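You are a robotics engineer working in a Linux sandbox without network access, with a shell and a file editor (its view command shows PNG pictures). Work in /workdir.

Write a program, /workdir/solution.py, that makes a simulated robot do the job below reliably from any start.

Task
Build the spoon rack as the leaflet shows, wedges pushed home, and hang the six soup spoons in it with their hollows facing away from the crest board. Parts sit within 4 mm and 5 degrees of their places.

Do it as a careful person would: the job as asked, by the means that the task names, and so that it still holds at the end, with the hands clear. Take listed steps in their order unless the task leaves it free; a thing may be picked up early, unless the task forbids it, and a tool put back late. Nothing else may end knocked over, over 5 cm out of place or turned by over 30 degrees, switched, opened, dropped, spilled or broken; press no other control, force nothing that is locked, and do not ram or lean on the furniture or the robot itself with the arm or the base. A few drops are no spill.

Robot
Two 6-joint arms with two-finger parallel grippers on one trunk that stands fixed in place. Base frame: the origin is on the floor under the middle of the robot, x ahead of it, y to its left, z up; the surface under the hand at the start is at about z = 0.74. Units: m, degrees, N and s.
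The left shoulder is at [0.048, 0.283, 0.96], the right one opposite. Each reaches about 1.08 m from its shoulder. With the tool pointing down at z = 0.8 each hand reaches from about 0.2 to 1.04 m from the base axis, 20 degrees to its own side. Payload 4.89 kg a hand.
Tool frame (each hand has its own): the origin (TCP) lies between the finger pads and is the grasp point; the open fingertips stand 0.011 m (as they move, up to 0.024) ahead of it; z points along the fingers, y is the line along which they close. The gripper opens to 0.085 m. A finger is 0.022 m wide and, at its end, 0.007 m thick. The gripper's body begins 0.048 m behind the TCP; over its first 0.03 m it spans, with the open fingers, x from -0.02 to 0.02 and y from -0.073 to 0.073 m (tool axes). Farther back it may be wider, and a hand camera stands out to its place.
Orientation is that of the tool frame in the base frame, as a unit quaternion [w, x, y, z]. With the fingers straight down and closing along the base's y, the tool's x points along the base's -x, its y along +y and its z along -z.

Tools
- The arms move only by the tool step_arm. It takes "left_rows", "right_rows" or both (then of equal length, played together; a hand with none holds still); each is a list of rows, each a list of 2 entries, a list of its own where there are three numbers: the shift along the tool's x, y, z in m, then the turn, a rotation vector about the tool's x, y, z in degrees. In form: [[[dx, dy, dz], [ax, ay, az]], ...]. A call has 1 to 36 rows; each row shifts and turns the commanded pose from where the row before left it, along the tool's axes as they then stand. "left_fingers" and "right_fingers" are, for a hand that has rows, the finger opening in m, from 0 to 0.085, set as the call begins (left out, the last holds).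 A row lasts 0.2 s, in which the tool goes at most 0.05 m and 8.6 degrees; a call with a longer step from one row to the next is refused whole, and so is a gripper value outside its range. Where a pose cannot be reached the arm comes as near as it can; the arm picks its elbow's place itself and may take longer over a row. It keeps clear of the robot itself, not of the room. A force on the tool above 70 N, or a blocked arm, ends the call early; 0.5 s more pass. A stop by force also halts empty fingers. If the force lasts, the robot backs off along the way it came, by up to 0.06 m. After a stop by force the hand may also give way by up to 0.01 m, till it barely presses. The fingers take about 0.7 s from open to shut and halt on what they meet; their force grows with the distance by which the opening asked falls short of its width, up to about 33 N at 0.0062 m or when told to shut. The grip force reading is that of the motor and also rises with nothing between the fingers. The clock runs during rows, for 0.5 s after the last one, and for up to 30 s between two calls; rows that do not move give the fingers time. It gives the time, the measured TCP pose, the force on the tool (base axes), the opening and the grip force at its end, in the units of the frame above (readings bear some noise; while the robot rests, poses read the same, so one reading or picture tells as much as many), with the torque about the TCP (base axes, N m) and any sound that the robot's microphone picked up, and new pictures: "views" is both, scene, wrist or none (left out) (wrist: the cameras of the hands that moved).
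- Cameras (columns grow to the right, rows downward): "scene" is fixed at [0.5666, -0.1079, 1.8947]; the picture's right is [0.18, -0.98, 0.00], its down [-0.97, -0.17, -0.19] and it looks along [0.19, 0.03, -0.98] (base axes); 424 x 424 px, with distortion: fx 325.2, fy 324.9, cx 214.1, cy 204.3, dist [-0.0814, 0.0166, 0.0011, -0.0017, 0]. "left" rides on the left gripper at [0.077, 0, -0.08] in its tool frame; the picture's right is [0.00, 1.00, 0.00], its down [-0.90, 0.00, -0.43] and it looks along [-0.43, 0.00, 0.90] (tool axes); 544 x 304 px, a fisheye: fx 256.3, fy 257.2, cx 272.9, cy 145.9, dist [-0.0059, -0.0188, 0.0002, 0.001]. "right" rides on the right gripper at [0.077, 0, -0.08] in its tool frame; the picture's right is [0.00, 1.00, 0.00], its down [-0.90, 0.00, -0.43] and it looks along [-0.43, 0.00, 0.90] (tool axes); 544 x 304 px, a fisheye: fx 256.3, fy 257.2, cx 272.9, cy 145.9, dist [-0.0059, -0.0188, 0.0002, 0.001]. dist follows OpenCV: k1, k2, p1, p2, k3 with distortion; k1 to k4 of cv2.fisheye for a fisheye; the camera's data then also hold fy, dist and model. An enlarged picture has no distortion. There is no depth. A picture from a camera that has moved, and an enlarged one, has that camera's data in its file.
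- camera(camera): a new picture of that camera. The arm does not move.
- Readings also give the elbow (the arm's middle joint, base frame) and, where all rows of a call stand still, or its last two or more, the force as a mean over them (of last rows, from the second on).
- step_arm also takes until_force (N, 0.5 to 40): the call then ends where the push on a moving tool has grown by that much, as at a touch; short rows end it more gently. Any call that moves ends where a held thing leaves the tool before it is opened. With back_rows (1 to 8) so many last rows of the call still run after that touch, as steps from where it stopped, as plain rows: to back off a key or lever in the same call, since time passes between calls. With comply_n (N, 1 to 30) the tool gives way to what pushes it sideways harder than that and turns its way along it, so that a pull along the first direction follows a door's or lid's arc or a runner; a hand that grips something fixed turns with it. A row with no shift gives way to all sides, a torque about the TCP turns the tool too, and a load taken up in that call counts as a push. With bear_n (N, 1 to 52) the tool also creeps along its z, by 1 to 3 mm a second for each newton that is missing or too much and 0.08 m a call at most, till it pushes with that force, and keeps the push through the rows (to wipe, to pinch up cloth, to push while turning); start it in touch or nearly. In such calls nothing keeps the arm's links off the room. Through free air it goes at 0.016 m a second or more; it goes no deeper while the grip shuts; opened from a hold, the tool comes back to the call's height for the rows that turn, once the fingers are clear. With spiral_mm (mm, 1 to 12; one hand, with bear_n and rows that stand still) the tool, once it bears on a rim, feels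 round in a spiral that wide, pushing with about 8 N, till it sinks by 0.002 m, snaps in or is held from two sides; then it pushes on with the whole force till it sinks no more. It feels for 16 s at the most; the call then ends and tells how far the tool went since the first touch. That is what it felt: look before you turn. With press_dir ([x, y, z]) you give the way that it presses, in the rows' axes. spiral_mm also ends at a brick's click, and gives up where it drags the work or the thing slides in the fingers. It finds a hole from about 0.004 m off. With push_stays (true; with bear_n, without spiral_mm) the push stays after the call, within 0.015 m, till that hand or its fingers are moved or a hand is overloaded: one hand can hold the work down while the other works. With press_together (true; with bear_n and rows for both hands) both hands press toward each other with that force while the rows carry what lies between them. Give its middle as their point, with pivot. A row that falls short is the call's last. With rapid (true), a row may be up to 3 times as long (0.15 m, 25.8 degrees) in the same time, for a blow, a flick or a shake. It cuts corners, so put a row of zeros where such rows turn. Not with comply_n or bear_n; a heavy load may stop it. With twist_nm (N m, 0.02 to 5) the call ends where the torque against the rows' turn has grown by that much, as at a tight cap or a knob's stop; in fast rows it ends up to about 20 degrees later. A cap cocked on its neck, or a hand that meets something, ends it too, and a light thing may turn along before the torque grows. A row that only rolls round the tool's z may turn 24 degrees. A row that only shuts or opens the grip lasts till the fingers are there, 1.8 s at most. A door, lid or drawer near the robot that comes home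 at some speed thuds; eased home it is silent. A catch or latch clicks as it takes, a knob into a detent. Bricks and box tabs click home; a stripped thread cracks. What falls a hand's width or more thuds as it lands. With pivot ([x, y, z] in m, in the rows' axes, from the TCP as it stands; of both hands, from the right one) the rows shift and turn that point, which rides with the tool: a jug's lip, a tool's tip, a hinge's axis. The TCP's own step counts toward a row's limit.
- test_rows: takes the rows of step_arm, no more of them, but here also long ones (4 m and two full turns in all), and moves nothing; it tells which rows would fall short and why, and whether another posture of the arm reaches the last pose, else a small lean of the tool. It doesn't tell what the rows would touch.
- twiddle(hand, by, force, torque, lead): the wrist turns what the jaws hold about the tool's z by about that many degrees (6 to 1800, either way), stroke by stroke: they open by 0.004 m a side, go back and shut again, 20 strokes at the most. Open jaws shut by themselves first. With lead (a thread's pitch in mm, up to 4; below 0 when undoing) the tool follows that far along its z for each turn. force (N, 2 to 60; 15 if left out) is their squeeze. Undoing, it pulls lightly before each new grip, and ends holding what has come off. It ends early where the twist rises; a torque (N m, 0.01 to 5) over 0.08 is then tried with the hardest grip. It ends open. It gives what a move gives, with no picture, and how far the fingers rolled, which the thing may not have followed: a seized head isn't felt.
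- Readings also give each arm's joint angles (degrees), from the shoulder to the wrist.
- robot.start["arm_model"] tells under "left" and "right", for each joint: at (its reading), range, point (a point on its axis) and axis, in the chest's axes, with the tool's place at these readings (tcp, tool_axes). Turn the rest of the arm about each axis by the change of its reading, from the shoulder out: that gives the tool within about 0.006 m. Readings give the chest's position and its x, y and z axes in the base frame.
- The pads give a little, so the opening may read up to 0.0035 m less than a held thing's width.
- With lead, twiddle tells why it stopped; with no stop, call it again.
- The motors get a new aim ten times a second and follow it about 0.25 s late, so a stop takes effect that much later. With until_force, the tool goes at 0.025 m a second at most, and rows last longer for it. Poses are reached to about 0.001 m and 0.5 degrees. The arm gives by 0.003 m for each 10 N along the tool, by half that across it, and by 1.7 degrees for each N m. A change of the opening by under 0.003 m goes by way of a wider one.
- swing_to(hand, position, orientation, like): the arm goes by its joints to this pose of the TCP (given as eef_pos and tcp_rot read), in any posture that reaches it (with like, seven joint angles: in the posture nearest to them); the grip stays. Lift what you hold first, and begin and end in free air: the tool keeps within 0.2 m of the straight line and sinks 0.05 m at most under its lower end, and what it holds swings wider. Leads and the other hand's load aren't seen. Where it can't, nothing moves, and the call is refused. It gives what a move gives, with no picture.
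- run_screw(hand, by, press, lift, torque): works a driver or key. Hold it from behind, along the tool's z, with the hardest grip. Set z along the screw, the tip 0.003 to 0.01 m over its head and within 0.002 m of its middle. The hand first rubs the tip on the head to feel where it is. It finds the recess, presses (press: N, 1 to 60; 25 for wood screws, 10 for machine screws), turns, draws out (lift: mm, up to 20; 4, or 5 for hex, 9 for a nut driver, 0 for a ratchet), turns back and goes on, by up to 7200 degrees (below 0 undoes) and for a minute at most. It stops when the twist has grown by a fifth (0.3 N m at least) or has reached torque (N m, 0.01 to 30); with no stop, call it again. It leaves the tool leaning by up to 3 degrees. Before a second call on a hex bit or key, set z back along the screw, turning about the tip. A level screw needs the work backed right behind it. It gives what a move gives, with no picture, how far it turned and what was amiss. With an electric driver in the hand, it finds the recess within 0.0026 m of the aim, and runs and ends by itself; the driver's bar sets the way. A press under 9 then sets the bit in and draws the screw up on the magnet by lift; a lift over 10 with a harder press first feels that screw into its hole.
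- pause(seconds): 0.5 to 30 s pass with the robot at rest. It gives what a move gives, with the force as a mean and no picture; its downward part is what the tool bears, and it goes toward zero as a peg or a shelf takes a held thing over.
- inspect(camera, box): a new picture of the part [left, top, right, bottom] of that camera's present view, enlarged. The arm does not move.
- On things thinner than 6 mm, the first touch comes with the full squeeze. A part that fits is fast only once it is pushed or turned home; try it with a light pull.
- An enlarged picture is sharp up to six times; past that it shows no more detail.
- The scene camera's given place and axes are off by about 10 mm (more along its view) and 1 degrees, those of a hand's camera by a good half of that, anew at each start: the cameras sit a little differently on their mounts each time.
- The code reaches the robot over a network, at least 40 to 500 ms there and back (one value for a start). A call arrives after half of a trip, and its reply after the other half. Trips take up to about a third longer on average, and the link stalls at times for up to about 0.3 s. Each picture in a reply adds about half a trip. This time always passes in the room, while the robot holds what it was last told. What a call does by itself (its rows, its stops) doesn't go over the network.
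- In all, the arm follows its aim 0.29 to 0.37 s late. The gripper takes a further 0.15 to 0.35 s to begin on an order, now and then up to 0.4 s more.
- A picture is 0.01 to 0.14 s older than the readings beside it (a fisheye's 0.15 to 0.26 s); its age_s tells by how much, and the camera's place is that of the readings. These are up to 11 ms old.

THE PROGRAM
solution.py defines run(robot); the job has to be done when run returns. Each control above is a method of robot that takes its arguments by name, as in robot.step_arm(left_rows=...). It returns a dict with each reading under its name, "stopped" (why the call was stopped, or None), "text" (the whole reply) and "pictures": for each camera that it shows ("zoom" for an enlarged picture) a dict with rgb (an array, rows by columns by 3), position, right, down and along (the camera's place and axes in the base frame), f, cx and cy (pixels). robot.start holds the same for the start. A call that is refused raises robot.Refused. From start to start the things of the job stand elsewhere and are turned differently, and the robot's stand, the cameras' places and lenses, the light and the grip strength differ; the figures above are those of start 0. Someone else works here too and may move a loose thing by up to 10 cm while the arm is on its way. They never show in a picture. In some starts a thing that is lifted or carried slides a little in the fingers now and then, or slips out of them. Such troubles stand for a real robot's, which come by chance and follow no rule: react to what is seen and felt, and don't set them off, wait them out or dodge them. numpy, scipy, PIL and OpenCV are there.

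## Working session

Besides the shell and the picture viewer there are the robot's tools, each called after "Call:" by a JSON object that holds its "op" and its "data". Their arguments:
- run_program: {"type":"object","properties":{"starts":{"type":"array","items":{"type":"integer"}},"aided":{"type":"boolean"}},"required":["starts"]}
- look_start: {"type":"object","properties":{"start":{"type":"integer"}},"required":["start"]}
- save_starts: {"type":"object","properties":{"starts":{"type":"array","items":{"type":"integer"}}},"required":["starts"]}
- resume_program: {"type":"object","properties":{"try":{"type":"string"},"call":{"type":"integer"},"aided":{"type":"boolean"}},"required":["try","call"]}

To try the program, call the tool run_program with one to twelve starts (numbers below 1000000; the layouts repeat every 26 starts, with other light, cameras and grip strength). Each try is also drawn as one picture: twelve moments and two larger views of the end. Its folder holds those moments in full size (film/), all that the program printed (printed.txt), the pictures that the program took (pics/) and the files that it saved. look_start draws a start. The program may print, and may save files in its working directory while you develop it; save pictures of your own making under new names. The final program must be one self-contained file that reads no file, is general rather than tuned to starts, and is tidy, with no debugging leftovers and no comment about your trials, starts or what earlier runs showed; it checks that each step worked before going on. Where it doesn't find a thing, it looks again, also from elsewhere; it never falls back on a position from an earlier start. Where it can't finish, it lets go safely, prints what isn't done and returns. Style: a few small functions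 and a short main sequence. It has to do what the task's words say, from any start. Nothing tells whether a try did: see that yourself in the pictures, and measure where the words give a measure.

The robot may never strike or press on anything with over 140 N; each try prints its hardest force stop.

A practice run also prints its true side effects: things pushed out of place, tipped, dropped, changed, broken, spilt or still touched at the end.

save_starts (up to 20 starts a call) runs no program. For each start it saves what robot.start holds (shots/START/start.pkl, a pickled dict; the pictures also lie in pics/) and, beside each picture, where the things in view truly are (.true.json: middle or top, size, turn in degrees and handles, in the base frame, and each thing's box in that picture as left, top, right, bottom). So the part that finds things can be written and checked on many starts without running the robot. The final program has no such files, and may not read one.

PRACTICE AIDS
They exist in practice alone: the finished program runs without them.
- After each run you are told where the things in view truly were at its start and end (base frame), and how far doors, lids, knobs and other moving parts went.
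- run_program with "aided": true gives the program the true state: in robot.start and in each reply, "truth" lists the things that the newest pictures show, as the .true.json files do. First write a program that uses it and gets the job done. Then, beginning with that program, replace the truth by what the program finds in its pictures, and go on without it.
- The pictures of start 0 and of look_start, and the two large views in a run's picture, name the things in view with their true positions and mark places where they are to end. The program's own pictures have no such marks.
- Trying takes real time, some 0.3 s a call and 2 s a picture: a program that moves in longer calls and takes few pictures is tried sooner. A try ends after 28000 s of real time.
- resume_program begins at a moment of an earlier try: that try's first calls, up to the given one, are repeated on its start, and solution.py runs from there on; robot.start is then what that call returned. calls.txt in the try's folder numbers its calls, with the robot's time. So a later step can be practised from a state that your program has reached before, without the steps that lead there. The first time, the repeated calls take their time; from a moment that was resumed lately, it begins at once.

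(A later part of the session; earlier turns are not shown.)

```bash
cd /workdir; cat src/00*.py 2>/dev/null; cat src/10_geometry.py src/20_shapes.py
```

```text
"""Builds the spoon rack and hangs the six spoons in it.

Lengths are in mm and angles in degrees; a pose is a 4 x 4 matrix. The rack's frame lies in the middle of
the foot's top, with x along the foot, y towards the crest board and z up.
"""
import itertools

import cv2
import numpy as np
from numpy.linalg import inv, norm
from scipy import ndimage, optimize, spatial
from scipy.spatial.transform import Rotation

X, Y, Z = np.eye(3)


class Trouble(Exception):
    """A step did not work."""


# ---------------------------------------------------------------- poses

def pose(x=0, y=0, z=0, rx=0, ry=0, rz=0):
    """The pose with this origin and rotation vector."""
    result = np.eye(4)
    result[:3, :3] = Rotation.from_rotvec([rx, ry, rz], degrees=True).as_matrix()
    result[:3, 3] = x, y, z
    return result


def frame(origin, y, z):
    """The pose with this origin and z axis whose y axis is nearest to y."""
    z = unit(z)
    x = unit(np.cross(y, z))
    result = np.eye(4)
    result[:3] = np.column_stack([x, np.cross(z, x), z, origin])
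    return result


def numbers(transform):
    """The six numbers that pose() makes this transform from."""
    return np.r_[transform[:3, 3], Rotation.from_matrix(transform[:3, :3]).as_rotvec(degrees=True)]


def unit(vector):
    return vector / np.maximum(norm(vector, axis=-1, keepdims=True), 1e-9)


def heading(angle):
    return np.array([np.cos(np.radians(angle)), np.sin(np.radians(angle)), 0])


def carry(transform, points):
    return np.asarray(points) @ transform[:3, :3].T + transform[:3, 3]


def shifted(transform, shift):
    result = transform.copy()
    result[..., :3, 3] += shift
    return result


def apart(first, second):
    """Distance and angle between two poses."""
    step = numbers(inv(first) @ second)
    return norm(step[:3]), norm(step[3:])


def between(first, second, step, turn=7.5):
    """Poses along the straight way from first to second, the first left out."""
    whole = numbers(inv(first) @ second)
    count = int(max(norm(whole[:3]) / step, norm(whole[3:]) / turn) + 1 - 1e-6) or 1
    return [first @ pose(*whole * (i + 1) / count) for i in range(count)]


def levelled(transform):
    """The pose rolled about its x axis till its y axis is level."""
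    across = np.cross(Z, transform[:3, 0])
    return frame(transform[:3, 3], across, np.cross(transform[:3, 0], across))


def tilt(transform):
    return np.degrees(np.arccos(np.clip(transform[2, 2], -1, 1)))


def yaw(transform):
    return np.degrees(np.arctan2(transform[1, 0], transform[0, 0]))


# ---------------------------------------------------------------- the parts

class Field:
    """Signed distance to a region of a plane that is given as a raster."""

    def __init__(self, inside, corner, cell):
        self.corner, self.cell = np.asarray(corner, float), cell
        outer, inner = (cv2.distanceTransform(m.astype(np.uint8), cv2.DIST_L2, 0) for m in (~inside, inside))
        self.values = np.minimum(np.where(inside, 0.5 - inner, outer - 0.5) * cell, 2000)

    def __call__(self, points):
        index = (points[..., :2] - self.corner) / self.cell
        within = np.clip(index, 0, np.array(self.values.shape[::-1]) - 1)
        column, row = np.moveaxis(np.rint(within).astype(int), -1, 0)
        return self.values[row, column] + norm(index - within, axis=-1) * self.cell


def extruded(flat, across):
    """Distance to a solid, from the distances to its outline and to its faces."""
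    return np.hypot(np.maximum(flat, 0), np.maximum(across, 0)) + np.minimum(np.maximum(flat, across), 0)


class Shape:
    """A board cut to an outline (counterclockwise) with holes; plane places the outline in the part's frame."""

    def __init__(self, name, material, outline, thick, holes=(), plane=pose(), rounded=False, two_ended=False):
        self.name, self.material, self.thick, self.plane, self.rounded = name, material, thick, plane, rounded
        self.turns = [pose(), pose(rz=180)] if two_ended else [pose()]
        loops = [np.array(outline, float)] + [np.array(hole, float)[::-1] for hole in holes]
        self.low, self.high = np.r_[loops[0].min(0), -thick / 2], np.r_[loops[0].max(0), thick / 2]
        self.centre, self.radius = carry(plane, (self.low + self.high) / 2), norm(self.high - self.low) / 2
        corner = self.low[:2] - 70
        inside = np.zeros(np.rint((self.high[:2] + 70 - corner) * 4).astype(int)[::-1], np.uint8)
        cv2.fillPoly(inside, [np.rint((loop - corner) * 64).astype(np.int32) for loop in loops], 1, shift=4)
        self.field = Field(inside > 0, corner, 0.25)
        edges = np.array([edge for loop in loops for edge in self.edges(loop)]) @ plane[:3, :3].T
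        self.points, self.tangents, self.faces = edges[:, 0] + plane[:3, 3], edges[:, 1], edges[:, 2:]
        rim = np.array([np.r_[a + (b - a) * t, z] for a, b in zip(loops[0], np.roll(loops[0], -1, 0))
                        for t in np.arange(0, 1, 8 / max(norm(b - a), 1e-6)) for z in (-thick / 2, thick / 2)])
        self.balls = np.c_[carry(plane, rim), np.zeros(len(rim))]

    def edges(self, loop):
        """Samples of the edges of a loop: point, tangent and the normals of the two faces that meet there."""
        half = self.thick * (0.15 if self.rounded else 0.5)
        loop = np.c_[loop, np.zeros(len(loop))]
        for before, a, b in zip(np.roll(loop, 1, 0), loop, np.roll(loop, -1, 0)):
            length, along, last = norm(b - a), unit(b - a), unit(a - before)
            count = int(length / 2.5 + (0.8 if self.rounded else -0.3))
            for t, face in itertools.product((np.arange(count) + 0.5) / max(count, 1), (-Z, Z)):
                yield a + (b - a) * t + face * half, along, face, np.cross(along, Z)
            if along @ last < 0.8 and not self.rounded:
                for t in np.linspace(-0.6, 0.6, max(3, int(self.thick / 8))):
                    yield a + Z * half * t, Z, np.cross(last, Z), np.cross(along, Z)


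class Thing:
    """A shape at a pose; seat is its place in the rack once it is there."""

    def __init__(self, shape, where):
        self.shape, self.pose, self.seat = shape, where, None

    @property
    def centre(self):
        return carry(self.pose, self.shape.centre)

    def distance(self, points):
        local = carry(inv(self.pose @ self.shape.plane), points)
        return extruded(self.shape.field(local), abs(local[..., 2]) - self.shape.thick / 2)

    def hides(self, points, eye):
        """Which points lie behind this thing as seen from the eye."""
        sight, middle = points - eye, self.centre - eye
        hidden = (middle ** 2).sum(-1) - (sight * middle).sum(-1) ** 2 / (sight ** 2).sum(-1) < self.shape.radius ** 2
        back = inv(self.pose @ self.shape.plane)
        start, ray = carry(back, points[hidden]), 1e-9 - sight[hidden] @ back[:3, :3].T
        bounds = np.stack([self.shape.low - start, self.shape.high - start]) / ray
        enter, leave = np.maximum(bounds.min(0).max(1), 0), np.minimum(bounds.max(0).min(1), 1)
        inside = (leave - enter) * norm(ray, axis=1) > 0.5
        steps = np.linspace(enter[inside], leave[inside], 24)[..., None]
        inside[inside] = self.shape.field(start[inside] + steps * ray[inside]).min(0) < -0.4
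        hidden[hidden] = inside
        return hidden


def box(width, height, x=0, y=0, corner=0):
    """Outline of a rectangle with rounded corners."""
    arcs = [(q, a) for q in range(4) for a in ((0, 30, 60, 90) if corner else (45,))]
    return [np.sign(heading(90 * q + 45)[:2]) * (width / 2 - corner, height / 2 - corner)
            + corner * heading(90 * q + a)[:2] + (x, y) for q, a in arcs]


def mirrored(half):
    """Outline from its upper half, which runs from right to left."""
    return list(half) + [(x, -y) for x, y in half[::-1] if y]


def spoon_outline(radius, stem):
    """Outline with the bowl's middle at the origin and the handle along x."""
    return mirrored(stem + [tuple(heading(a)[:2] * (radius + 1.5 * (a > 90), radius)) for a in range(70, 180, 10)]
                    + [(-radius - 1.5, 0)])


def tenon(y, z):
    return [(y + 13, z), (y + 13, z + 32.5), (y + 10.5, z + 35), (y - 10.5, z + 35), (y - 13, z + 32.5), (y - 13, z)]


SPAN, LOW_Y, HIGH_Y, CREST_Y = 100, -40, 14.5, 56
FOOT = Shape("foot", "oak", box(250, 148, corner=7), 22, [box(10.6, 80.8, x) for x in (-SPAN, SPAN)],
             pose(z=-11), two_ended=True)
SIDE = Shape("side", "oak",
             [(-66, 0), (-40, 0), (-40, -18.5), (-38.5, -20), (38.5, -20), (40, -18.5), (40, 0), (70, 0), (70, 190),
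              (62.5, 190), (60.5, 188), (60.5, 165), (51.5, 165), (51.5, 188), (49.5, 190), (42.3, 190), (42.3, 138),
              *tenon(HIGH_Y, 138), (-15.5, 138), (-15.5, 88), *tenon(LOW_Y, 88), (-66, 88)],
             10, [box(12, 13.5, LOW_Y, 106.3), box(12, 13.5, HIGH_Y, 156.3)], frame((0, 0, 0), Z, X))
SHELF = Shape("shelf", "oak", box(270, 44, corner=4), 12,
              [box(11.5, 27.3, x) for x in (-SPAN, SPAN)] + [box(20.3, 14.1, x) for x in (-55, 0, 55)], two_ended=True)
WEDGE = Shape("wedge", "walnut", mirrored([(24, 3.9), (-24, 7)]), 12)
CREST = Shape("crest board", "oak",
              [(-125, 0), (-108, 0), (-105.8, 2.5), (-105.8, 15), (-94.2, 15), (-94.2, 2.5), (-92, 0), (92, 0),
               (94.2, 2.5), (94.2, 15), (105.8, 15), (105.8, 2.5), (108, 0), (125, 0)]
              + [(x, 88 - 23 * (x / 125) ** 2) for x in np.linspace(125, -125, 21)],
              8, plane=frame((0, 0, 0), Z, -Y), two_ended=True)
LONG_SPOON = Shape("long ash spoon", "ash",
                   spoon_outline(23, [(146.5, 0), (146, 5), (143.5, 7.3), (139, 8), (115, 7.5), (75, 6), (48, 4.9),
                                      (41, 5.2), (35, 6.8), (30, 9.8), (23, 14.8), (15, 19.3)]), 12, rounded=True)
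SHORT_SPOON = Shape("short cherry spoon", "cherry",
                    spoon_outline(20.5, [(102.2, 0), (101.7, 4.6), (99.5, 6.8), (95, 7.4), (75, 6.9), (50, 5.4),
                                         (37, 4.7), (31, 5.3), (27, 7.3), (23, 10.5), (19, 14), (13, 17.5)]),
                    12, rounded=True)
STAND = Shape("stand", "oak", box(220, 120), 27, plane=pose(z=-13.5), two_ended=True)
LEAFLET = Shape("leaflet", "paper", [(-7, 0), (230, 0), (155, 249)], 425, plane=frame((0, 0, 0), Z, -Y))
LEAFLET_HEM = Shape("leaflet's hem", "paper", box(14, 425), 1, two_ended=True)
GROUPS = {STAND: [(STAND, pose()), (SIDE, pose()), (SIDE, pose(x=80)), (CREST, pose(x=-80, z=-20, rz=90))],
          LEAFLET_HEM: [(LEAFLET, pose())]}
```

```bash
cd /workdir; cat src/30_vision.py
```

```text
# ---------------------------------------------------------------- pictures

MOUNT = frame((77, 0, -80), (-0.903, 0, -0.43), (-0.43, 0, 0.903))
# Logarithms of red/green, blue/green and brightness, less those of the bench top: the mean and the spread.
COLOURS = {"oak": ((0.42, -0.29, 0.1), (0.09, 0.15, 0.7)), "walnut": ((0.32, -0.01, -0.4), (0.11, 0.1, 0.5)),
           "ash": ((0.27, -0.12, 0.5), (0.08, 0.12, 0.37)), "cherry": ((0.57, -0.34, 0.1), (0.09, 0.12, 0.5)),
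           "paper": ((0.17, 0.11, 0.6), (0.08, 0.08, 0.3)), "bench": ((0, 0, -0.2), (0.08, 0.09, 0.9))}


def log_colours(rgb):
    logs = np.log(cv2.GaussianBlur(rgb.astype(np.float32), (0, 0), 0.6) + 4)
    return np.stack([logs[..., 0] - logs[..., 1], logs[..., 2] - logs[..., 1], logs[..., 1]], -1)


def bench_colour(colours):
    """The median colour of the green pixels and their share."""
    red, blue, light = np.moveaxis(colours, -1, 0)
    green = (light > 3.6) & (blue < 0.03) & (red + blue < -0.15) & (red < -0.08)
    return (np.median(colours[green], 0) if green.any() else np.array([-0.15, -0.11, 4.7])), green.mean()


class Lens:
    """What is known of a camera: the colour it gives the bench, and its error of place, turn and scale (%)."""

    def __init__(self, picture):
        self.bench, self.error, self.calibrated = bench_colour(log_colours(picture["rgb"]))[0], np.zeros(7), False


class View:
    """A picture and the place it was taken from; a hand camera's view knows its tool pose and fingers."""

    def __init__(self, picture, lens, tcp=None, fingers=np.zeros((0, 4))):
        self.picture, self.lens = picture, lens
        self.nominal = frame(np.array(picture["position"]) * 1000, picture["down"], np.array(picture["along"]))
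        self.tool = self.nominal @ inv(MOUNT)
        if tcp is not None:
            self.tool[:3, 3] = tcp
            self.nominal = self.tool @ MOUNT
        self.fingers = np.c_[carry(self.tool, fingers[:, :3]), fingers[:, 3]]
        colours = log_colours(picture["rgb"])
        own, share = bench_colour(colours)
        self.colours = (colours - np.r_[lens.bench[:2], (own if share > 0.03 else lens.bench)[2]]).astype(np.float32)
        self.levels = (picture["rgb"].astype(np.float32) / 255) ** 1.4 * 300
        self.usable = cv2.blur(picture["rgb"].max(-1), (5, 5)) > 6
        self.usable = cv2.erode(self.usable.astype(np.float32), np.ones((7, 7)), borderValue=0)
        for (column, row), ball in zip(self.pixels(self.fingers[:, :3]), self.fingers):
            radius = picture["f"] * (ball[3] + 1.5) / norm(ball[:3] - self.eye)
            if abs(column) + abs(row) < 5000:
                cv2.circle(self.usable, (int(column), int(row)), int(radius), 0, -1)

    @property
    def eye(self):
        return carry(self.nominal, self.lens.error[:3])

    def pixels(self, points, error=None):
        error, picture = self.lens.error if error is None else error, self.picture
        local = carry(inv(self.nominal @ pose(*error[:6])), points)
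        flat = local[..., :2] / np.maximum(local[..., 2:], 1e-3)
        radius = norm(flat, axis=-1, keepdims=True) + 1e-9
        if picture.get("model") == "fisheye":
            angle = np.arctan(radius)
            flat = flat / radius * angle * np.polyval(np.r_[picture["dist"][::-1], 1], angle ** 2)
        elif "dist" in picture:
            k1, k2, p1, p2 = picture["dist"][:4]
            skew = 2 * flat * (flat @ [p2, p1])[..., None] + radius ** 2 * [p2, p1]
            flat = flat * (1 + k1 * radius ** 2 + k2 * radius ** 4) + skew
        focal = np.array([picture["f"], picture.get("fy", picture["f"])]) * (1 + error[6] / 100)
        return np.clip(flat * focal + (picture["cx"], picture["cy"]), -1e4, 1e4)

    def likeness(self, material):
        """For each pixel, from 0 to 1, how like this material it looks."""
        mean, spread = np.float32(COLOURS[material])
        return np.minimum(1.4 * np.exp(-0.5 * (((self.colours - mean) / spread) ** 2).sum(-1)), 1)


def sample(image, pixels):
    """The image at a two-dimensional array of pixel positions."""
    return cv2.remap(np.asarray(image, np.float32), pixels.astype(np.float32), None, cv2.INTER_LINEAR)


def lattice(low, high, cell, height):
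    columns, rows = np.meshgrid(np.arange(low[0], high[0], cell), np.arange(low[1], high[1], cell))
    return np.stack([columns, rows, np.full(columns.shape, float(height))], -1)


def plan_view(views, material, points, hiding=()):
    """The likeness to a material at these points, mostly from the nearest view, and the highest in any view.

    Both are -1 where no view shows the point.
    """
    total, weight = np.zeros((2,) + points.shape[:2])
    highest = weight - 1
    for view in views:
        pixels, far = view.pixels(points), norm(points - view.eye, axis=-1)
        shown = (sample(view.usable, pixels) > 0.9) & (far < 800)
        for thing in hiding:
            shown[shown] = ~thing.hides(points[shown], view.eye)
        trust, likeness = shown * (300 / far) ** 6, sample(view.likeness(material), pixels)
        total, weight = total + trust * likeness, weight + trust
        highest = np.maximum(highest, np.where(shown, likeness, -1))
    return np.where(weight > 0, total / np.maximum(weight, 1e-9), -1), highest


def matches(shape, image, cell):
    """Places in a plan view where the shape's outline fits, the best first: the score up to 1, x, y and angle."""
    half = int((shape.radius + 12) / cell)
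    points = lattice((-half * cell,) * 2, ((half + 0.5) * cell,) * 2, cell, 0)
    middle, image = (shape.low + shape.high) / 2, np.pad(np.where(image < 0, 0.3, image), half)
    best, angles = -1.0, 0.0
    for angle in np.arange(0, 360 / len(shape.turns), 7.5 if shape.radius < 40 else 4):
        away = shape.field(carry(pose(*middle, rz=-angle), points))
        inside, border = away < 0, (away > 1.5) & (away < 11)
        score = cv2.matchTemplate(np.float32(image), np.float32(inside / inside.sum() - border / border.sum()), cv2.TM_CCORR)
        best, angles = np.maximum(score, best), np.where(score > best, angle, angles)
    peaks = np.argwhere((best == ndimage.maximum_filter(best, int(22 / cell))) & (best > 0.25))
    return sorted([(best[row, column], column * cell, row * cell, angles[row, column]) for row, column in peaks])[::-1]


class Edges:
    """The edges of some things that a view should show, and how the picture changes across each."""

    def __init__(self, view, things, others, reach):
        self.view, self.offsets = view, np.arange(-reach, reach + 0.1, 0.5)
        points, tangents = np.concatenate([self.facing(thing) for thing in things], 1)
        shown = sample(view.usable, view.pixels(points)[None])[0] > 0.9 if len(points) else np.zeros(0, bool)
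        for other in others + [thing for thing in things if not thing.shape.rounded]:
            shown[shown] = ~other.hides(points[shown], view.eye)
        self.points, self.pixels = points[shown], view.pixels(points[shown])
        along = view.pixels(self.points + tangents[shown]) - self.pixels
        self.normals = unit(along[:, ::-1] * (1, -1))
        self.weights = np.clip(norm(along, axis=1), 0.1, 1)
        self.slopes = np.zeros((0, len(self.offsets)))
        if shown.any():
            steps = np.arange(-reach - 0.5, reach + 0.6, 0.5)[:, None]
            across = self.pixels[:, None] + steps * self.normals[:, None]
            profile = sum(sample(view.levels, across + k * unit(along)[:, None]) for k in (-1.5, 0, 1.5)) / 3
            change = norm(profile[:, 2:] - profile[:, :-2], axis=2) * (sample(view.usable, across)[:, 1:-1] > 0.9)
            self.slopes = change / (12 + 0.06 * profile[:, 1:-1].mean(2))
            for a, b in spatial.cKDTree(self.pixels).query_pairs(2.5):
                if norm(self.points[a] - self.points[b]) > 6:
                    self.weights[[a, b]] = np.minimum(self.weights[[a, b]], 0.3)

    def facing(self, thing):
        shape = thing.shape
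        towards = unit(carry(inv(thing.pose), self.view.eye) - shape.points)
        first, second = np.einsum("nfk,nk->fn", shape.faces, towards)
        chosen = first * second < 0 if shape.rounded else np.maximum(first, second) > 0.03
        return carry(thing.pose, shape.points[chosen]), shape.tangents[chosen] @ thing.pose[:3, :3].T

    def nearest(self):
        """For each edge sample the offset of the picture's edge and how marked it is."""
        rows = np.arange(len(self.slopes))
        index = np.argmax((self.slopes * np.exp(-0.7 * (self.offsets / self.offsets[-1]) ** 2))[:, 1:-1], 1) + 1
        before, peak, after = (self.slopes[rows, index + k] for k in (-1, 0, 1))
        fine = np.clip(0.5 * (before - after) / np.minimum(before - 2 * peak + after, -1e-6), -1, 1)
        return self.offsets[index] + 0.5 * fine, np.clip((peak - 0.12) / 0.3, 0, 1) * (peak >= np.maximum(before, after))


class Fit:
    """Moves things as one piece, about and along the axes of a pivot, till their edges lie on those in the views.

    Afterwards support is the share of the edges found, seen their length in samples, and motion what was done.
    """

    def __init__(self, things, views, spread, others=(), pivot=None):
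        self.things, self.views, self.spread = things, views, np.array(spread, float)
        self.others = [other for other in others if other not in things]
        self.pivot = things[0].pose @ pose(*things[0].shape.centre) if pivot is None else pivot
        self.start, self.state = [thing.pose for thing in things], np.zeros(6)
        self.motion, self.support, self.seen = np.eye(4), 0, 0
        edges, rates = self.observe(2)
        if len(rates) < 12:
            return
        reach = np.clip(np.percentile(norm(rates * self.spread, axis=1), 80) * 2.5, 4, 60)
        self.search(*self.observe(np.ceil(reach)))
        for reach in (5, 3, 2.5, 2.5):
            self.refine(*self.observe(reach), reach / 4)

    def moved(self, state):
        return self.pivot @ pose(*state) @ inv(self.pivot)

    def place(self, state):
        self.state, self.motion = state, self.moved(state)
        for thing, start in zip(self.things, self.start):
            thing.pose = self.motion @ start

    def observe(self, reach):
        """The edges in all views, and by how many pixels each moves across itself with each of the six numbers."""
        edges = [Edges(view, self.things, self.others, reach) for view in self.views]
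        steps = [self.moved(self.state + 0.1 * axis) @ inv(self.motion) for axis in np.eye(6)]
        rates = [np.stack([((e.view.pixels(carry(step, e.points)) - e.pixels) * e.normals).sum(1) * 10
                           for step in steps], 1) for e in edges]
        return edges, np.concatenate(rates)

    def search(self, edges, rates):
        """Draws poses ever closer round those whose edges match best."""
        slopes, weights = (np.concatenate([getattr(e, name) for e in edges]) for name in ("slopes", "weights"))
        every = slice(None, None, len(slopes) // 500 + 1)
        slopes, weights, rates = slopes[every], weights[every], rates[every] * self.spread
        marks = slopes / (slopes + 0.6)
        marks = np.pad(marks - marks.mean(1, keepdims=True), ((0, 0), (1, 1))) * weights[:, None]
        width, random = marks.shape[1], np.random.default_rng(0)
        draws = random.normal(size=(4000, 6)) * 1.2
        for blur in np.geomspace(max(width / 24, 2), 1.5, 6):
            blurred = ndimage.gaussian_filter1d(marks, blur, axis=1) * blur ** 0.5
            index = np.clip(np.rint(2 * draws @ rates.T + width // 2), 0, width - 1).astype(int)
            score = blurred[np.arange(len(marks)), index].sum(1) / weights.sum() - 0.004 * (draws ** 2).sum(1)
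            best = draws[np.argsort(-score)[:40]]
            pairs = best[random.integers(40, size=(3, 1500))]
            draws = np.r_[best, pairs[0] + 0.5 * (pairs[1] - pairs[2]) * random.random((1500, 1))]
        self.place(best[0] * self.spread)

    def refine(self, edges, rates, scale):
        offsets, marked = np.concatenate([e.nearest() for e in edges], 1)
        weights, step = np.concatenate([e.weights for e in edges]), np.zeros(6)
        rates, state = rates * self.spread, self.state / np.maximum(self.spread, 1e-9)
        for _ in range(5):
            trust = weights * marked / (1 + ((offsets - rates @ step) / scale) ** 2)
            step = np.linalg.solve(rates.T * trust @ rates + np.eye(6), rates.T @ (trust * offsets) - state)
        self.place(self.state + step * self.spread)
        self.seen = weights.sum()
        self.support = (weights * marked * (abs(offsets - rates @ step) < 1.3)).sum() / max(self.seen, 8)


def calibrate(views, foot):
    """Finds the errors of the hand cameras, and the foot's pose, from views of the foot from many sides."""
    sightings = []
    for view in views:
        alone = Thing(FOOT, foot.pose)
        if Fit([alone], [view], (9, 9, 6, 1, 1, 2)).support > 0.45:
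            edges = Edges(view, [alone], [], 2.5)
            offsets, marked = edges.nearest()
            good = marked * edges.weights > 0.4
            found = edges.pixels + offsets[:, None] * edges.normals
            sightings.append((view, carry(inv(alone.pose), edges.points[good]), found[good], edges.normals[good]))
    lenses = list(dict.fromkeys(view.lens for view in views))

    def misses(state):
        where, errors = foot.pose @ pose(*state[:2], rz=state[2]), state[3:].reshape(-1, 7)
        pixels = [((view.pixels(carry(where, points), errors[lenses.index(view.lens)]) - found) * normals).sum(1)
                  for view, points, found, normals in sightings]
        return np.concatenate(pixels + [(errors / (5, 5, 5, 0.6, 0.6, 0.6, 0.15)).ravel()])

    start = np.concatenate([np.zeros(3)] + [lens.error for lens in lenses])
    result = optimize.least_squares(misses, start, loss="soft_l1", f_scale=0.5)
    foot.pose = foot.pose @ pose(*result.x[:2], rz=result.x[2])
    for lens, error in zip(lenses, result.x[3:].reshape(-1, 7)):
        lens.error, lens.calibrated = error, sum(view.lens is lens for view, *_ in sightings) >= 4
    return np.median(abs(result.fun))
```

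```bash
cd /workdir; cat src/40_arms.py src/50_hands.py
```

```text
# ---------------------------------------------------------------- the arms

BENCH = 740
SHOULDER, UPPER, FORE, OFFSET, WRIST, FLANGE = np.array([60, -420, 960]), 425, 392, 134, 100, 242
LIMITS = np.array([(-165, 165), (-90, 107), (14, 158), (-60, 268), (18, 162), (-172, 172)])
RAISE = np.array([0, 1, 0, 1, 0, 0])


def fingertip(opening):
    """How far the fingertips stand ahead of the tool's origin."""
    return np.sqrt(57 ** 2 - (opening / 2 - 5) ** 2) - 33


def gripper_balls(opening):
    """Balls (x, y, z, radius) in the tool's frame that fill the fingers and their links, then the rest."""
    half, tip, swing = opening / 2, fingertip(opening), opening / 85
    knuckle, elbow = np.array([half + 25, tip - 51]), np.array([55 + 7 * swing, -64 - 23 * swing])
    finger = [(x, half + y, tip, 0) for x in (-11, 11) for y in (0, 7)]
    finger += [(x, half + 3.5, tip - 3.5, 3.5) for x in (-7.5, 0, 7.5)]
    finger += [(x, half + 6.8, tip - z, 6.8) for x in (-5, 5) for z in (12, 21, 30)]
    finger += [(x, half + 9, tip - 44, 9) for x in (-11, 0, 11)] + [(x, *knuckle, 9) for x in (-6, 6)]
    finger += [(0, *(knuckle + (elbow - knuckle) * t), 14) for t in (0.5, 1)] + [(0, 22, -69, 22)]
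    body = [(0, 0, -69, 22), (0, 0, -112, 44), (0, 0, -150, 46), (0, 0, -195, 50), (-42, 0, -94, 20), (-42, 0, -112, 20),
            (81, 0, -99, 25), (56, 0, -112, 16)]
    return np.array(finger + [(x, -y, z, r) for x, y, z, r in finger] + body, float)


def placed(poses, balls):
    """The balls carried by each of the poses."""
    points = np.einsum("...ij,kj->...ki", poses[..., :3, :3], balls[:, :3]) + poses[..., None, :3, 3]
    return np.concatenate([points, np.broadcast_to(balls[:, 3:], points.shape[:-1] + (1,))], -1)


class Arm:
    """Kinematics of an arm in its usual posture; the left one mirrors the right. All methods take batches."""

    def __init__(self, name):
        self.name, self.mirror = name, np.diag([1, 1 if name == "right" else -1, 1, 1])

    def joints(self, tools):
        """Joint angles for tool poses; out of reach, the elbow's angle is negative."""
        x, _, z, origin = np.moveaxis((self.mirror @ tools @ self.mirror)[..., :3, :], -1, 0)
        wrist = origin - FLANGE * z - SHOULDER
        away = np.maximum(norm(wrist[..., :2], axis=-1), OFFSET)
        pan = np.arctan2(wrist[..., 1], wrist[..., 0]) - np.arcsin(OFFSET / away)
        ahead = np.stack([np.cos(pan), np.sin(pan), 0 * pan], -1)
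        pitch = np.arctan2(-(z * ahead).sum(-1), -z[..., 2])
        link = ahead * np.cos(pitch)[..., None] - Z * np.sin(pitch)[..., None]
        out, up = ((wrist - WRIST * link) * ahead).sum(-1), (wrist - WRIST * link)[..., 2]
        bend = (out ** 2 + up ** 2 - UPPER ** 2 - FORE ** 2) / (2 * UPPER * FORE)
        elbow = np.arccos(np.clip(bend, -1, 1)) - np.maximum(bend - 1, 0)
        lift = np.arctan2(out, up) - np.arctan2(FORE * np.sin(elbow), UPPER + FORE * np.cos(elbow))
        lean = np.arccos(np.clip((z * np.cross(Z, ahead)).sum(-1), -1, 1))
        roll = np.arctan2((x * np.cross(link, z)).sum(-1), -(x * link).sum(-1))
        return np.degrees(np.stack([pan, lift, elbow, lift + elbow - pitch, lean, roll], -1))

    @staticmethod
    def slack(joints):
        """By how many degrees the joints stay within their limits."""
        return np.minimum(joints - LIMITS[:, 0], LIMITS[:, 1] - joints).min(-1)

    def chain(self, joints):
        """The tool poses at these joint angles, and balls that fill the arm."""
        pan, lift, elbow, wrist, lean, roll = np.moveaxis(np.radians(joints), -1, 0)[..., None]
        ahead, side = X * np.cos(pan) + Y * np.sin(pan), Y * np.cos(pan) - X * np.sin(pan)
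        upper, fore, link = (ahead * np.sin(a) + Z * np.cos(a)
                             for a in (lift, lift + elbow, lift + elbow - wrist + np.pi / 2))
        z = np.cross(link, side) * -np.sin(lean) + side * np.cos(lean)
        x = np.cross(link, z) * np.sin(roll) - link * np.cos(roll)
        middle = SHOULDER + UPPER * upper
        end = middle + FORE * fore
        head = end + OFFSET * side + WRIST * link
        tools = np.zeros(x.shape[:-1] + (4, 4)) + np.eye(4)
        tools[..., :3, :] = np.stack([x, np.cross(z, x), z, head + FLANGE * z], -1)
        balls = [(SHOULDER + UPPER * t * upper + 138 * side, 70) for t in (0.3, 0.55, 0.8, 1)]
        balls += [(middle + FORE * t * fore, 68 - 16 * t) for t in (0, 0.2, 0.4, 0.6, 0.8)]
        balls += [(end + s * side, 56) for s in (-28, 20, 75)] + [(head - s * link, 56) for s in (0, 60, 120)]
        balls = np.stack([np.concatenate([point, 0 * pan + radius], -1) for point, radius in balls], -2)
        return self.mirror @ tools @ self.mirror, balls @ self.mirror
class Hand(Arm):
    """An arm with its gripper and camera. aim is the pose last commanded, tool the one last read."""

    def __init__(self, robot, room, name):
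        super().__init__(name)
        self.robot, self.room, self.load, self.hold = robot, room, None, np.eye(4)
        self.lens = Lens(robot.start["pictures"][name])
        self.read(robot.start)
        self.aim = self.rest = self.tool

    def read(self, reply):
        self.reply, self.tool = reply, pose(*np.array(reply[self.name + "_eef_pos"]) * 1000)
        self.tool[:3, :3] = Rotation.from_quat(np.roll(reply[self.name + "_tcp_rot"], -1)).as_matrix()
        self.width, self.force = reply[self.name + "_grip_width"] * 1000, np.array(reply[self.name + "_force"])
        if self.load:
            self.load.pose = self.tool @ self.hold

    def balls(self, joints, opening, load=None):
        """Balls that fill the arm, the gripper and a load (given as balls in the tool's frame)."""
        tools, links = self.chain(joints)
        own = gripper_balls(opening)
        return np.concatenate([links, placed(tools, own if load is None else np.r_[own, load])], -2)

    def clearance(self, joints, opening, load=None, skip=()):
        """The least gap to the room for each posture; negative, too, where the arm cannot take the posture."""
        gaps = np.minimum(self.slack(joints), 0) * 10 - 100
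        able = gaps == -100
        gaps[able] = self.room.clearance(self.balls(joints[able], opening, load), self, [self.load, *skip])
        return gaps

    def load_balls(self):
        return placed(self.hold, self.load.shape.balls) if self.load else None

    def follow(self, poses, opening=None, **options):
        """Commands these poses one after the other; tells whether the arm stopped on the way."""
        if opening is not None:
            options[self.name + "_fingers"] = float(np.clip(opening, 0, 85)) / 1000
        for first in range(0, len(poses), 36):
            path = np.array([self.aim, *poses[first:first + 36]])
            steps = [numbers(step) for step in inv(path[:-1]) @ path[1:]]
            rows = [[(step[:3] / 1000).tolist(), step[3:].tolist()] for step in steps]
            self.read(self.robot.step_arm(**{self.name + "_rows": rows}, **options))
            self.aim = path[-1]
            if self.reply["stopped"]:
                passed = [path[0]] + [p for a, b in zip(path, path[1:]) for p in between(a, b, 0.5, 0.5)]
                self.aim = min(passed, key=lambda p: np.dot(apart(p, self.tool), (1, 3)))
            if "now the measured one" in (self.reply["stopped"] or "") or "spiral_mm" in options:
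                self.aim = self.tool
            if self.load and (self.width < 3 or "left the" in (self.reply["stopped"] or "")):
                lost, self.load = self.load, None
                raise Trouble(f"the {lost.shape.name} slipped out of the {self.name} hand")
            if self.reply["stopped"]:
                return True
        return False

    def shift(self, vector, step=15, **options):
        """A straight move from the commanded pose; tells whether it was stopped."""
        return self.follow(between(self.aim, shifted(self.aim, vector), step), **options)

    def settle(self, goal, within=0.8):
        """Moves straight to a near goal, and corrects the aim till the tool reads as being there."""
        for share in (1, 0.7, 0.6, 0.6, 0.6, 0.6):
            error = numbers(inv(self.tool) @ goal)
            if norm(error[:3]) < within and norm(error[3:]) < within / 2:
                return
            if self.follow(between(self.aim, self.aim @ pose(*error * share), 10, 4)):
                raise Trouble(f"the {self.name} hand met something: {self.reply['stopped']}")

    def grip(self, opening):
        self.follow([self.aim], opening)

    def ways(self, goal):
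        """Lists of postures that lead from the present one to the goal, the short ones first."""
        start, end = self.joints(self.aim), self.joints(goal)
        leave, arrive = ([q] + [q - a * RAISE for a in (5, 12, 22)] + list(self.joints(np.array(
            [tool @ pose(z=-50), shifted(tool, 50 * Z)]))) for q, tool in ((start, self.aim), (end, goal)))
        ways = [[start, a, b, end] for a in leave for b in arrive]
        ways += [[start, a, a - 14 * RAISE, b - 14 * RAISE, b, end] for a in leave[3:] for b in arrive[3:]]
        ways.sort(key=lambda way: norm(np.diff(way, axis=0), axis=1).sum())
        random = np.random.default_rng(0)
        for a, b in random.integers(len(leave), size=(120, 2)):
            via = (start + end) / 2 - 18 * RAISE + random.normal(size=6) * (12, 12, 20, 30, 25, 40)
            ways.append([start, leave[a], via, arrive[b], end])
        return ways

    def route(self, goal, opening):
        """Tool poses along a free way to the goal, closer together where the way is narrow."""
        load = self.load_balls()
        first, last = self.clearance(self.joints(np.array([self.aim, goal])), opening, load)
        for way in self.ways(goal) if last > 5 else []:
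            joints = np.concatenate([np.linspace(a, b, int(max(abs(b - a) / (1, 1, 1, 2, 2, 4))) + 2)
                                     for a, b in zip(way, way[1:])])
            tools = self.chain(joints)[0]
            moves = inv(tools[:-1]) @ tools[1:]
            lengths = norm(moves[:, :3, 3], axis=1)
            turns = np.degrees(Rotation.from_matrix(moves[:, :3, :3]).magnitude())
            gone = np.r_[0, np.cumsum(lengths + 2 * turns)]
            need = np.min([gap - 2 + 0.2 * np.maximum(far - 40, 0)
                           for gap, far in ((first, gone), (last, gone[-1] - gone), (26, 0 * gone))], 0)
            if (self.clearance(joints[::6], opening, load) < need[::6]).any():
                continue
            gaps = self.clearance(joints, opening, load)
            if (gaps >= need).all():
                pace = np.min(np.clip(0.7 * gaps, 7, 70) + 0.3 * abs(gone - gone[:, None]), 1)
                time = np.r_[0, np.cumsum(np.max([lengths / 46, turns / 8, np.diff(gone) / pace[1:]], 0) + 1e-6)]
                times = np.linspace(0, time[-1], int(time[-1]) + 2)[1:]
                return list(self.chain(np.stack([np.interp(times, time, q) for q in joints.T], 1))[0])
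        return None

    def go(self, goal, opening=None, poses=None):
        """Moves to the goal through free air, with the other arm out of the way."""
        poses = poses or self.route(goal, max(opening or 0, self.width))
        if not poses:
            raise Trouble(f"no free way for the {self.name} arm")
        for other in self.room.hands:
            if other is not self and not other.resting():
                other.go(other.rest)
        poses = [p for a, b in zip([self.aim] + poses, poses) for p in between(a, b, 49, 8.4)]
        if self.follow(poses, opening):
            raise Trouble(f"the {self.name} arm was stopped: {self.reply['stopped']}")
        self.aim = self.aim @ pose(*numbers(inv(self.aim) @ self.tool) / 2)

    def resting(self):
        return max(apart(self.aim, self.rest)) < 8

    def withdraw(self):
        """Chooses a place to wait at that is well clear of the wall, and goes there."""
        postures = np.array([(pan, -12, 105, 95, 90, 0.0) for pan in (0, 15, 30, 45, 60)])
        rest = self.chain(postures[np.argmax(np.minimum(self.clearance(postures, 85), 50))])[0]
        self.go(rest)
        self.rest = rest

    def look(self):
        """A picture from the hand's camera at rest."""
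        self.follow([self.aim], views="wrist")
        return self.view(self.reply["pictures"][self.name])

    def view(self, picture):
        view = View(picture, self.lens, self.tool[:3, 3], gripper_balls(self.width)[:-4])
        self.tool = view.tool
        if self.load:
            self.load.pose = self.tool @ self.hold
        return view


class Room:
    """The bench, whose frame lies at its front right corner with x to the back, and all that stands on it.

    length is how far to the left the work reaches, wall how far to the right of the bench the arms may go. Of the
    things, rack lists the foot and what is built on it, and stock the stand and what is still in it.
    """

    def __init__(self, robot):
        self.things, self.rack, self.stock, self.layers = [], [], [], []
        self.hands = [Hand(robot, self, name) for name in ("left", "right")]
        self.bench, self.length, self.wall = pose(z=BENCH), 1400, -30

    def clearance(self, balls, hand=None, skip=()):
        """For each set of balls the least gap to the bench, the wall at its right, the things and the other arm."""
        points, radii = balls[..., :3].reshape(-1, 3), balls[..., 3].ravel()
        local = carry(inv(self.bench), points)
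        gaps = np.minimum(local[:, 2], local[:, 1] + self.wall)
        for field, height in self.layers:
            near = local[:, 2] - radii < height + 60
            gaps[near] = np.minimum(gaps[near], extruded(field(local[near]), local[near, 2] - height))
        low = np.flatnonzero(local[:, 2] - radii < 330)
        for thing in self.things:
            if thing not in skip:
                near = low[spatial.distance.cdist(points[low], [thing.centre])[:, 0] - radii[low] < thing.shape.radius + 60]
                gaps[near] = np.minimum(gaps[near], thing.distance(points[near]))
        for other in self.hands:
            if hand and other is not hand:
                idle = other.balls(other.joints(other.rest), 85)
                idle = idle[idle[:, 3] > 20]
                gaps = np.minimum(gaps, (spatial.distance.cdist(points, idle[:, :3]) - idle[:, 3]).min(1) - 15)
        return (gaps - radii).reshape(balls.shape[:-1]).min(-1)
```

```bash
cd /workdir; cat src/60_plans.py src/70_survey.py
```

```text
# ---------------------------------------------------------------- choosing how to hold and where to look from

class Grips:
    """Ways to hold a part: tool poses in its frame, with the width between the fingers and a cost for each.

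    The fingers close along the part's axis "across" and come from above, leaning by each of the tilts. A spot is a
    point with its cost; with lying, the point lies under the part, and the fingertips' lowest corner stays above it.
    """

    def __init__(self, width, spare, across, spots, tilts, lying=True, cost=0):
        self.width, self.opening, poses, costs = width, width + spare, [], []
        along = np.cross(across, Z)
        for (point, extra), lean, sign in itertools.product(spots, np.radians(tilts), (1, -1)):
            z = along * np.sin(lean) - Z * np.cos(lean)
            tip = along * 13 * np.sin(lean) * abs(np.sin(lean)) + Z * (1.5 + 11 * abs(np.sin(lean))) if lying else 13 * z
            poses.append(frame(point + tip - z * fingertip(width), sign * across, z))
            costs.append(cost + extra + lean ** 2)
        self.poses, self.costs = np.array(poses), np.array(costs)


def spoon_grips(radius, neck):
    return [Grips(10, 18, Y, [((neck, 0, -6), 0)], range(0, 31, 10)),
            Grips(2 * radius, 16, Y, [((0, 0, -6), 0)], range(20, 61, 10))]


TILTS = range(-50, 51, 10)
GRIPS = {SIDE: [Grips(10, 24, X, [((0, 14.5, 132), 0), ((0, -2, 124), 0.1), ((0, -34, 76), 0.6)], TILTS, lying=False)],
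         SHELF: [Grips(44, 14, Y, [((x, 0, -6), (x / 60) ** 2) for x in (-70, -45, -22, 0, 22, 45, 70)], TILTS)],
         CREST: [Grips(8, 24, Y, [((x, 0, 70), (x / 60) ** 2) for x in range(-60, 61, 20)], TILTS, lying=False)],
         WEDGE: [Grips(13, 16, Y, [((-18, 0, -6), 0)], range(0, 51, 10))],
         LONG_SPOON: spoon_grips(23, 50), SHORT_SPOON: spoon_grips(20.5, 42)}


class Seat:
    """A place in the rack: the part's pose there, the direction it comes from, and how deep it goes in."""

    def __init__(self, name, shape, where, out, depth):
        self.name, self.shape, self.pose, self.out, self.depth, self.thing = name, shape, where, out, depth, None


def hanging(x, y, z):
    return frame((x, y - 1.5, z), X, -Y)


SEATS = ([Seat("a side", SIDE, pose(x), Z, 20) for x in (SPAN, -SPAN)]
         + [Seat("the lower shelf", SHELF, pose(0, LOW_Y, 94), Z, 35),
            Seat("the upper shelf", SHELF, pose(0, HIGH_Y, 144), Z, 35)]
         + [Seat("a wedge", WEDGE, pose(end * SPAN, y, z, rz=90 + 90 * end), end * X, 29)
            for y, z in ((LOW_Y, 106), (HIGH_Y, 156)) for end in (1, -1)]
         + [Seat("the crest board", CREST, pose(0, CREST_Y, 150), Z, 40)]
         + [Seat("a long spoon", LONG_SPOON, hanging(x, HIGH_Y, 178), Z, 119) for x in (0, 55, -55)]
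         + [Seat("a short spoon", SHORT_SPOON, hanging(x, LOW_Y, 124), Z, 79) for x in (0, 55, -55)])


def vantages(hand, target, distance, taken, wanted):
    """Free tool poses, with costs, whose camera faces the target and differs by wanted degrees from those taken."""
    ways = [Z] + [heading(a) * np.cos(up) + Z * np.sin(up) for up in np.radians((72, 56, 40)) for a in range(0, 360, 30)]
    cameras = np.array([frame(target + way * distance, heading(roll + 7), -way)
                        for way in ways for roll in range(0, 360, 30)])
    tools = cameras @ inv(MOUNT)
    joints = hand.joints(tools)
    costs = norm((joints - hand.joints(hand.aim)) * (2, 1, 0.5, 0.7, 1, 0.5), axis=1) / 8 + 25 * (1 + cameras[:, 2, 2])
    for view in taken:
        sideways = np.degrees(np.arccos(np.clip(cameras[:, :3, 2] @ unit(target - view.eye), -1, 1)))
        turned = np.degrees(Rotation.from_matrix(view.tool[:3, :3].T @ tools[:, :3, :3]).magnitude())
        costs += np.maximum(wanted - np.minimum(sideways, 45) - np.maximum(turned - 45, 0) * (wanted > 45), 0)
    for thing in hand.room.things:
        if thing is not hand.load and thing.distance(target) > 15:
            costs += 60 * np.repeat(thing.hides(target[None].repeat(len(ways), 0), cameras[::12, :3, 3]), 12)
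    free = hand.clearance(joints, hand.width, hand.load_balls()) > 18
    return [(cost, hand, tool) for cost, tool in zip(costs[free], tools[free])]


def look_at(hands, target, distance, taken=(), wanted=45):
    """A view of the target from about this distance, with the handiest of the hands."""
    for farther in (1, 1.4, 1.9):
        options = [option for hand in hands for option in vantages(hand, target, distance * farther, taken, wanted)]
        for _, hand, tool in sorted(options, key=lambda option: option[0])[:3]:
            poses = hand.route(tool, hand.width)
            if poses:
                hand.go(tool, poses=poses)
                return hand.look()
    raise Trouble("no place to look from")
# ---------------------------------------------------------------- finding things

CELL, CORNER = 2, np.array([-40, -40])
LEVEL = (7, 7, 0.01, 0.01, 0.01, 2.5)
# For each shape the height of the outline over the bench, and how far a first guess of its pose may be off.
GUESSES = {FOOT: (22, LEVEL), STAND: (27, LEVEL), LEAFLET_HEM: (1, LEVEL), SHELF: (22, (4, 4, 6, 2, 3, 2)),
           WEDGE: (12, (4, 4, 1, 1, 1, 5)), LONG_SPOON: (22, (4, 4, 6, 10, 5, 3)), SHORT_SPOON: (22, (4, 4, 6, 10, 6, 4))}
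LOOSE = {SHELF: 2, LONG_SPOON: 3, SHORT_SPOON: 3, WEDGE: 4}


def find_bench(views, within):
    """The bench's frame, from the green area that the views show within this distance."""
    points = lattice((-200, -1500), (1900, 1700), 5, BENCH)
    green = np.zeros(points.shape[:2], bool)
    for view in views:
        near = norm(points - view.eye, axis=-1) < within
        green |= (sample(view.usable * view.likeness("bench"), view.pixels(points)) > 0.6) & near
    green = ndimage.binary_opening(green, np.ones((4, 4)))
    if green.sum() < 4000:
        raise Trouble("the bench is not in view")
    labels = ndimage.label(ndimage.binary_dilation(green, iterations=20))[0] * green
    spots = points[labels == np.argmax(np.bincount(labels[green]))]
    hull = spots[spatial.ConvexHull(spots[:, :2]).vertices]
    turn = pose(rz=min(np.arange(-90, 90, 0.5), key=lambda angle: np.ptp(hull @ heading(angle))))
    return turn @ pose(*carry(inv(turn), hull).min(0))


def blanket(height, beyond=0):
    """A layer that covers the bench from this far to the left of its right edge."""
    return Field(np.pad(np.ones((160, 70), bool), 1), (-10, beyond - 10), 10), height


def overview(room, offset=0):
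    """Views of the bench from high above."""
    spots = zip(itertools.cycle((150 + offset, 400 - offset)), range(150, 1051, 150))
    return [look_at(room.hands, carry(room.bench, (x, y, 0)), 430) for x, y in spots]


def bench_points(room, level):
    return carry(room.bench, lattice(CORNER, (700, room.length), CELL, level))


def variants(thing):
    """Poses that are easily mistaken for the thing's."""
    if thing.shape in (WEDGE, STAND, LEAFLET):
        return [thing.pose, thing.pose @ pose(rz=180)]
    if thing.shape.rounded:
        return [levelled(thing.pose) @ pose(rx=roll) for roll in (0, 28, -28)]
    return [thing.pose]


def best_fit(room, things, views, starts, spread):
    """Fits things that lie together from each of several poses for the first of them; keeps the best fit."""
    parts, fits = [inv(things[0].pose) @ thing.pose for thing in things], []
    for start in starts:
        for thing, part in zip(things, parts):
            thing.pose = start @ part
        fits.append(Fit(things, views, spread, room.things))
    best = max(fits, key=lambda fit: fit.support)
    best.place(best.state)
    return best


def nearest(views, thing, count):
    return sorted(views, key=lambda view: norm(view.eye - thing.centre))[:count]


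def runs_on(image, x, y, angle):
    """From 0 to 1, how far a strip of walnut seems to run on past an end of a wedge that lies so in a plan view."""
    ends = ((x, y) + np.outer([-36, -31, 31, 36], heading(angle)[:2])) / CELL
    return abs(sample(image, ends.reshape(2, 2, 2))).mean(1).max()


def guesses(room, shape, views):
    """Poses at which the views may show a thing of this shape that is not yet known, each with a score up to 1."""
    level = GUESSES[shape][0]
    if shape is STAND:
        green = plan_view(views, "bench", bench_points(room, 0), room.things)[1]
        image = np.where(green < 0, -1, 1 - green)
    else:
        image = plan_view(views, shape.material, bench_points(room, level), room.things)[0]
    found = [(score - 0.4 * (runs_on(image, x, y, angle) if shape is WEDGE else 0),
              room.bench @ pose(*CORNER + (x, y), level - shape.thick / 2, rz=angle) @ pose(*-shape.centre))
             for score, x, y, angle in matches(shape, image, CELL)]
    return sorted(found, key=lambda guess: -guess[0])


def overlaps(room, thing):
    """Whether the thing would lie where a known one does."""
    spine = carry(thing.pose, (thing.shape.balls[:, :3] + thing.shape.centre) / 2)
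    return any((other.distance(spine) < 2).mean() > 0.15 for other in room.things)


def discover(room, shape, views, count):
    """Adds up to count things of this shape to the room, with what goes with them; returns those added."""
    found, added = [], []
    for score, where in guesses(room, shape, views)[:count + 4] if count > 0 else []:
        things = [Thing(part, where @ offset) for part, offset in GROUPS.get(shape, [(shape, pose())])]
        starts = [where] if shape.rounded else variants(things[0])
        fit = best_fit(room, things, nearest(views, things[0], 1 if shape is FOOT else 3), starts, GUESSES[shape][1])
        found.append((score + fit.support, things))
    for merit, things in sorted(found, key=lambda entry: -entry[0]):
        if merit > (1.25 if shape is WEDGE else 1.15 if shape.rounded else 0.9) and count and not overlaps(room, things[0]):
            room.things, added, count = room.things + things, added + things, count - 1
    return added


def insist(room, shape, views):
    """Finds the one thing of this shape, with more views if need be."""
    for offset in (120, 250, None):
        things = discover(room, shape, views, 1)
        if things or offset is None:
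            break
        views += overview(room, offset)
    if not things:
        raise Trouble(f"the {shape.name} was not found")
    return things


def working_length(room, views):
    """How far from the bench's right edge the first large thing to the left of the stand lies."""
    green = plan_view(views, "bench", bench_points(room, 0), room.things)[1]
    solid = ndimage.binary_opening((green[:, 30:280] >= 0) & (green[:, 30:280] < 0.3), np.ones((12, 30)))
    places = CORNER[1] + CELL * np.flatnonzero(solid.any(1))
    return min(places[places > carry(inv(room.bench), room.stock[0].centre)[1] + 130], default=room.length) - 5


def take_stock(room, views):
    """Finds the parts that lie about, and the rests and other clutter under and between them."""
    room.things = [thing for thing in room.things if thing.seat or thing.shape not in LOOSE]
    for shape, count in LOOSE.items():
        discover(room, shape, views, count - sum(thing.shape is shape for thing in room.things))
    points, small = bench_points(room, 12), [thing for thing in room.things if thing.shape.radius < 100]
    walnut = plan_view(views, "walnut", points, [thing for thing in room.things if thing not in small])[0]
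    clutter = ndimage.binary_opening(abs(walnut) > 0.5, np.ones((3, 3)))
    for thing in small + room.rack + room.stock:
        clutter &= thing.distance(points) > 7
    room.layers = [blanket(130, room.length), (Field(clutter, CORNER, CELL), 11)]


def explore(robot):
    """Finds the bench and all that is on it, and calibrates the hand cameras on the way."""
    room, pictures = Room(robot), robot.start["pictures"]
    views = [View(pictures["scene"], Lens(pictures["scene"]))] + [hand.view(pictures[hand.name]) for hand in room.hands]
    room.bench, room.layers = find_bench(views, 3000), [blanket(265)]
    for hand in room.hands:
        hand.withdraw()
    views = overview(room)
    room.rack = insist(room, FOOT, views)
    calibrate(views, room.rack[0])
    room.bench = find_bench(views, 800)
    room.stock = insist(room, STAND, views)
    insist(room, LEAFLET_HEM, views)
    room.length = working_length(room, views)
    room.layers, close = [blanket(130, room.length), blanket(45)], []
    for hand in room.hands:
        if len(vantages(hand, room.rack[0].centre, 250, [], 0)) > 5:
            for _ in range(5):
                close.append(look_at([hand], room.rack[0].centre, 250, [v for v in close if v.lens is hand.lens], 75))
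    calibrate(views + close, room.rack[0])
    room.bench, room.wall = find_bench(views, 800), 30
    Fit(room.stock, nearest(views + close, room.stock[0], 5), LEVEL, room.things)
    take_stock(room, views)
    return room
```

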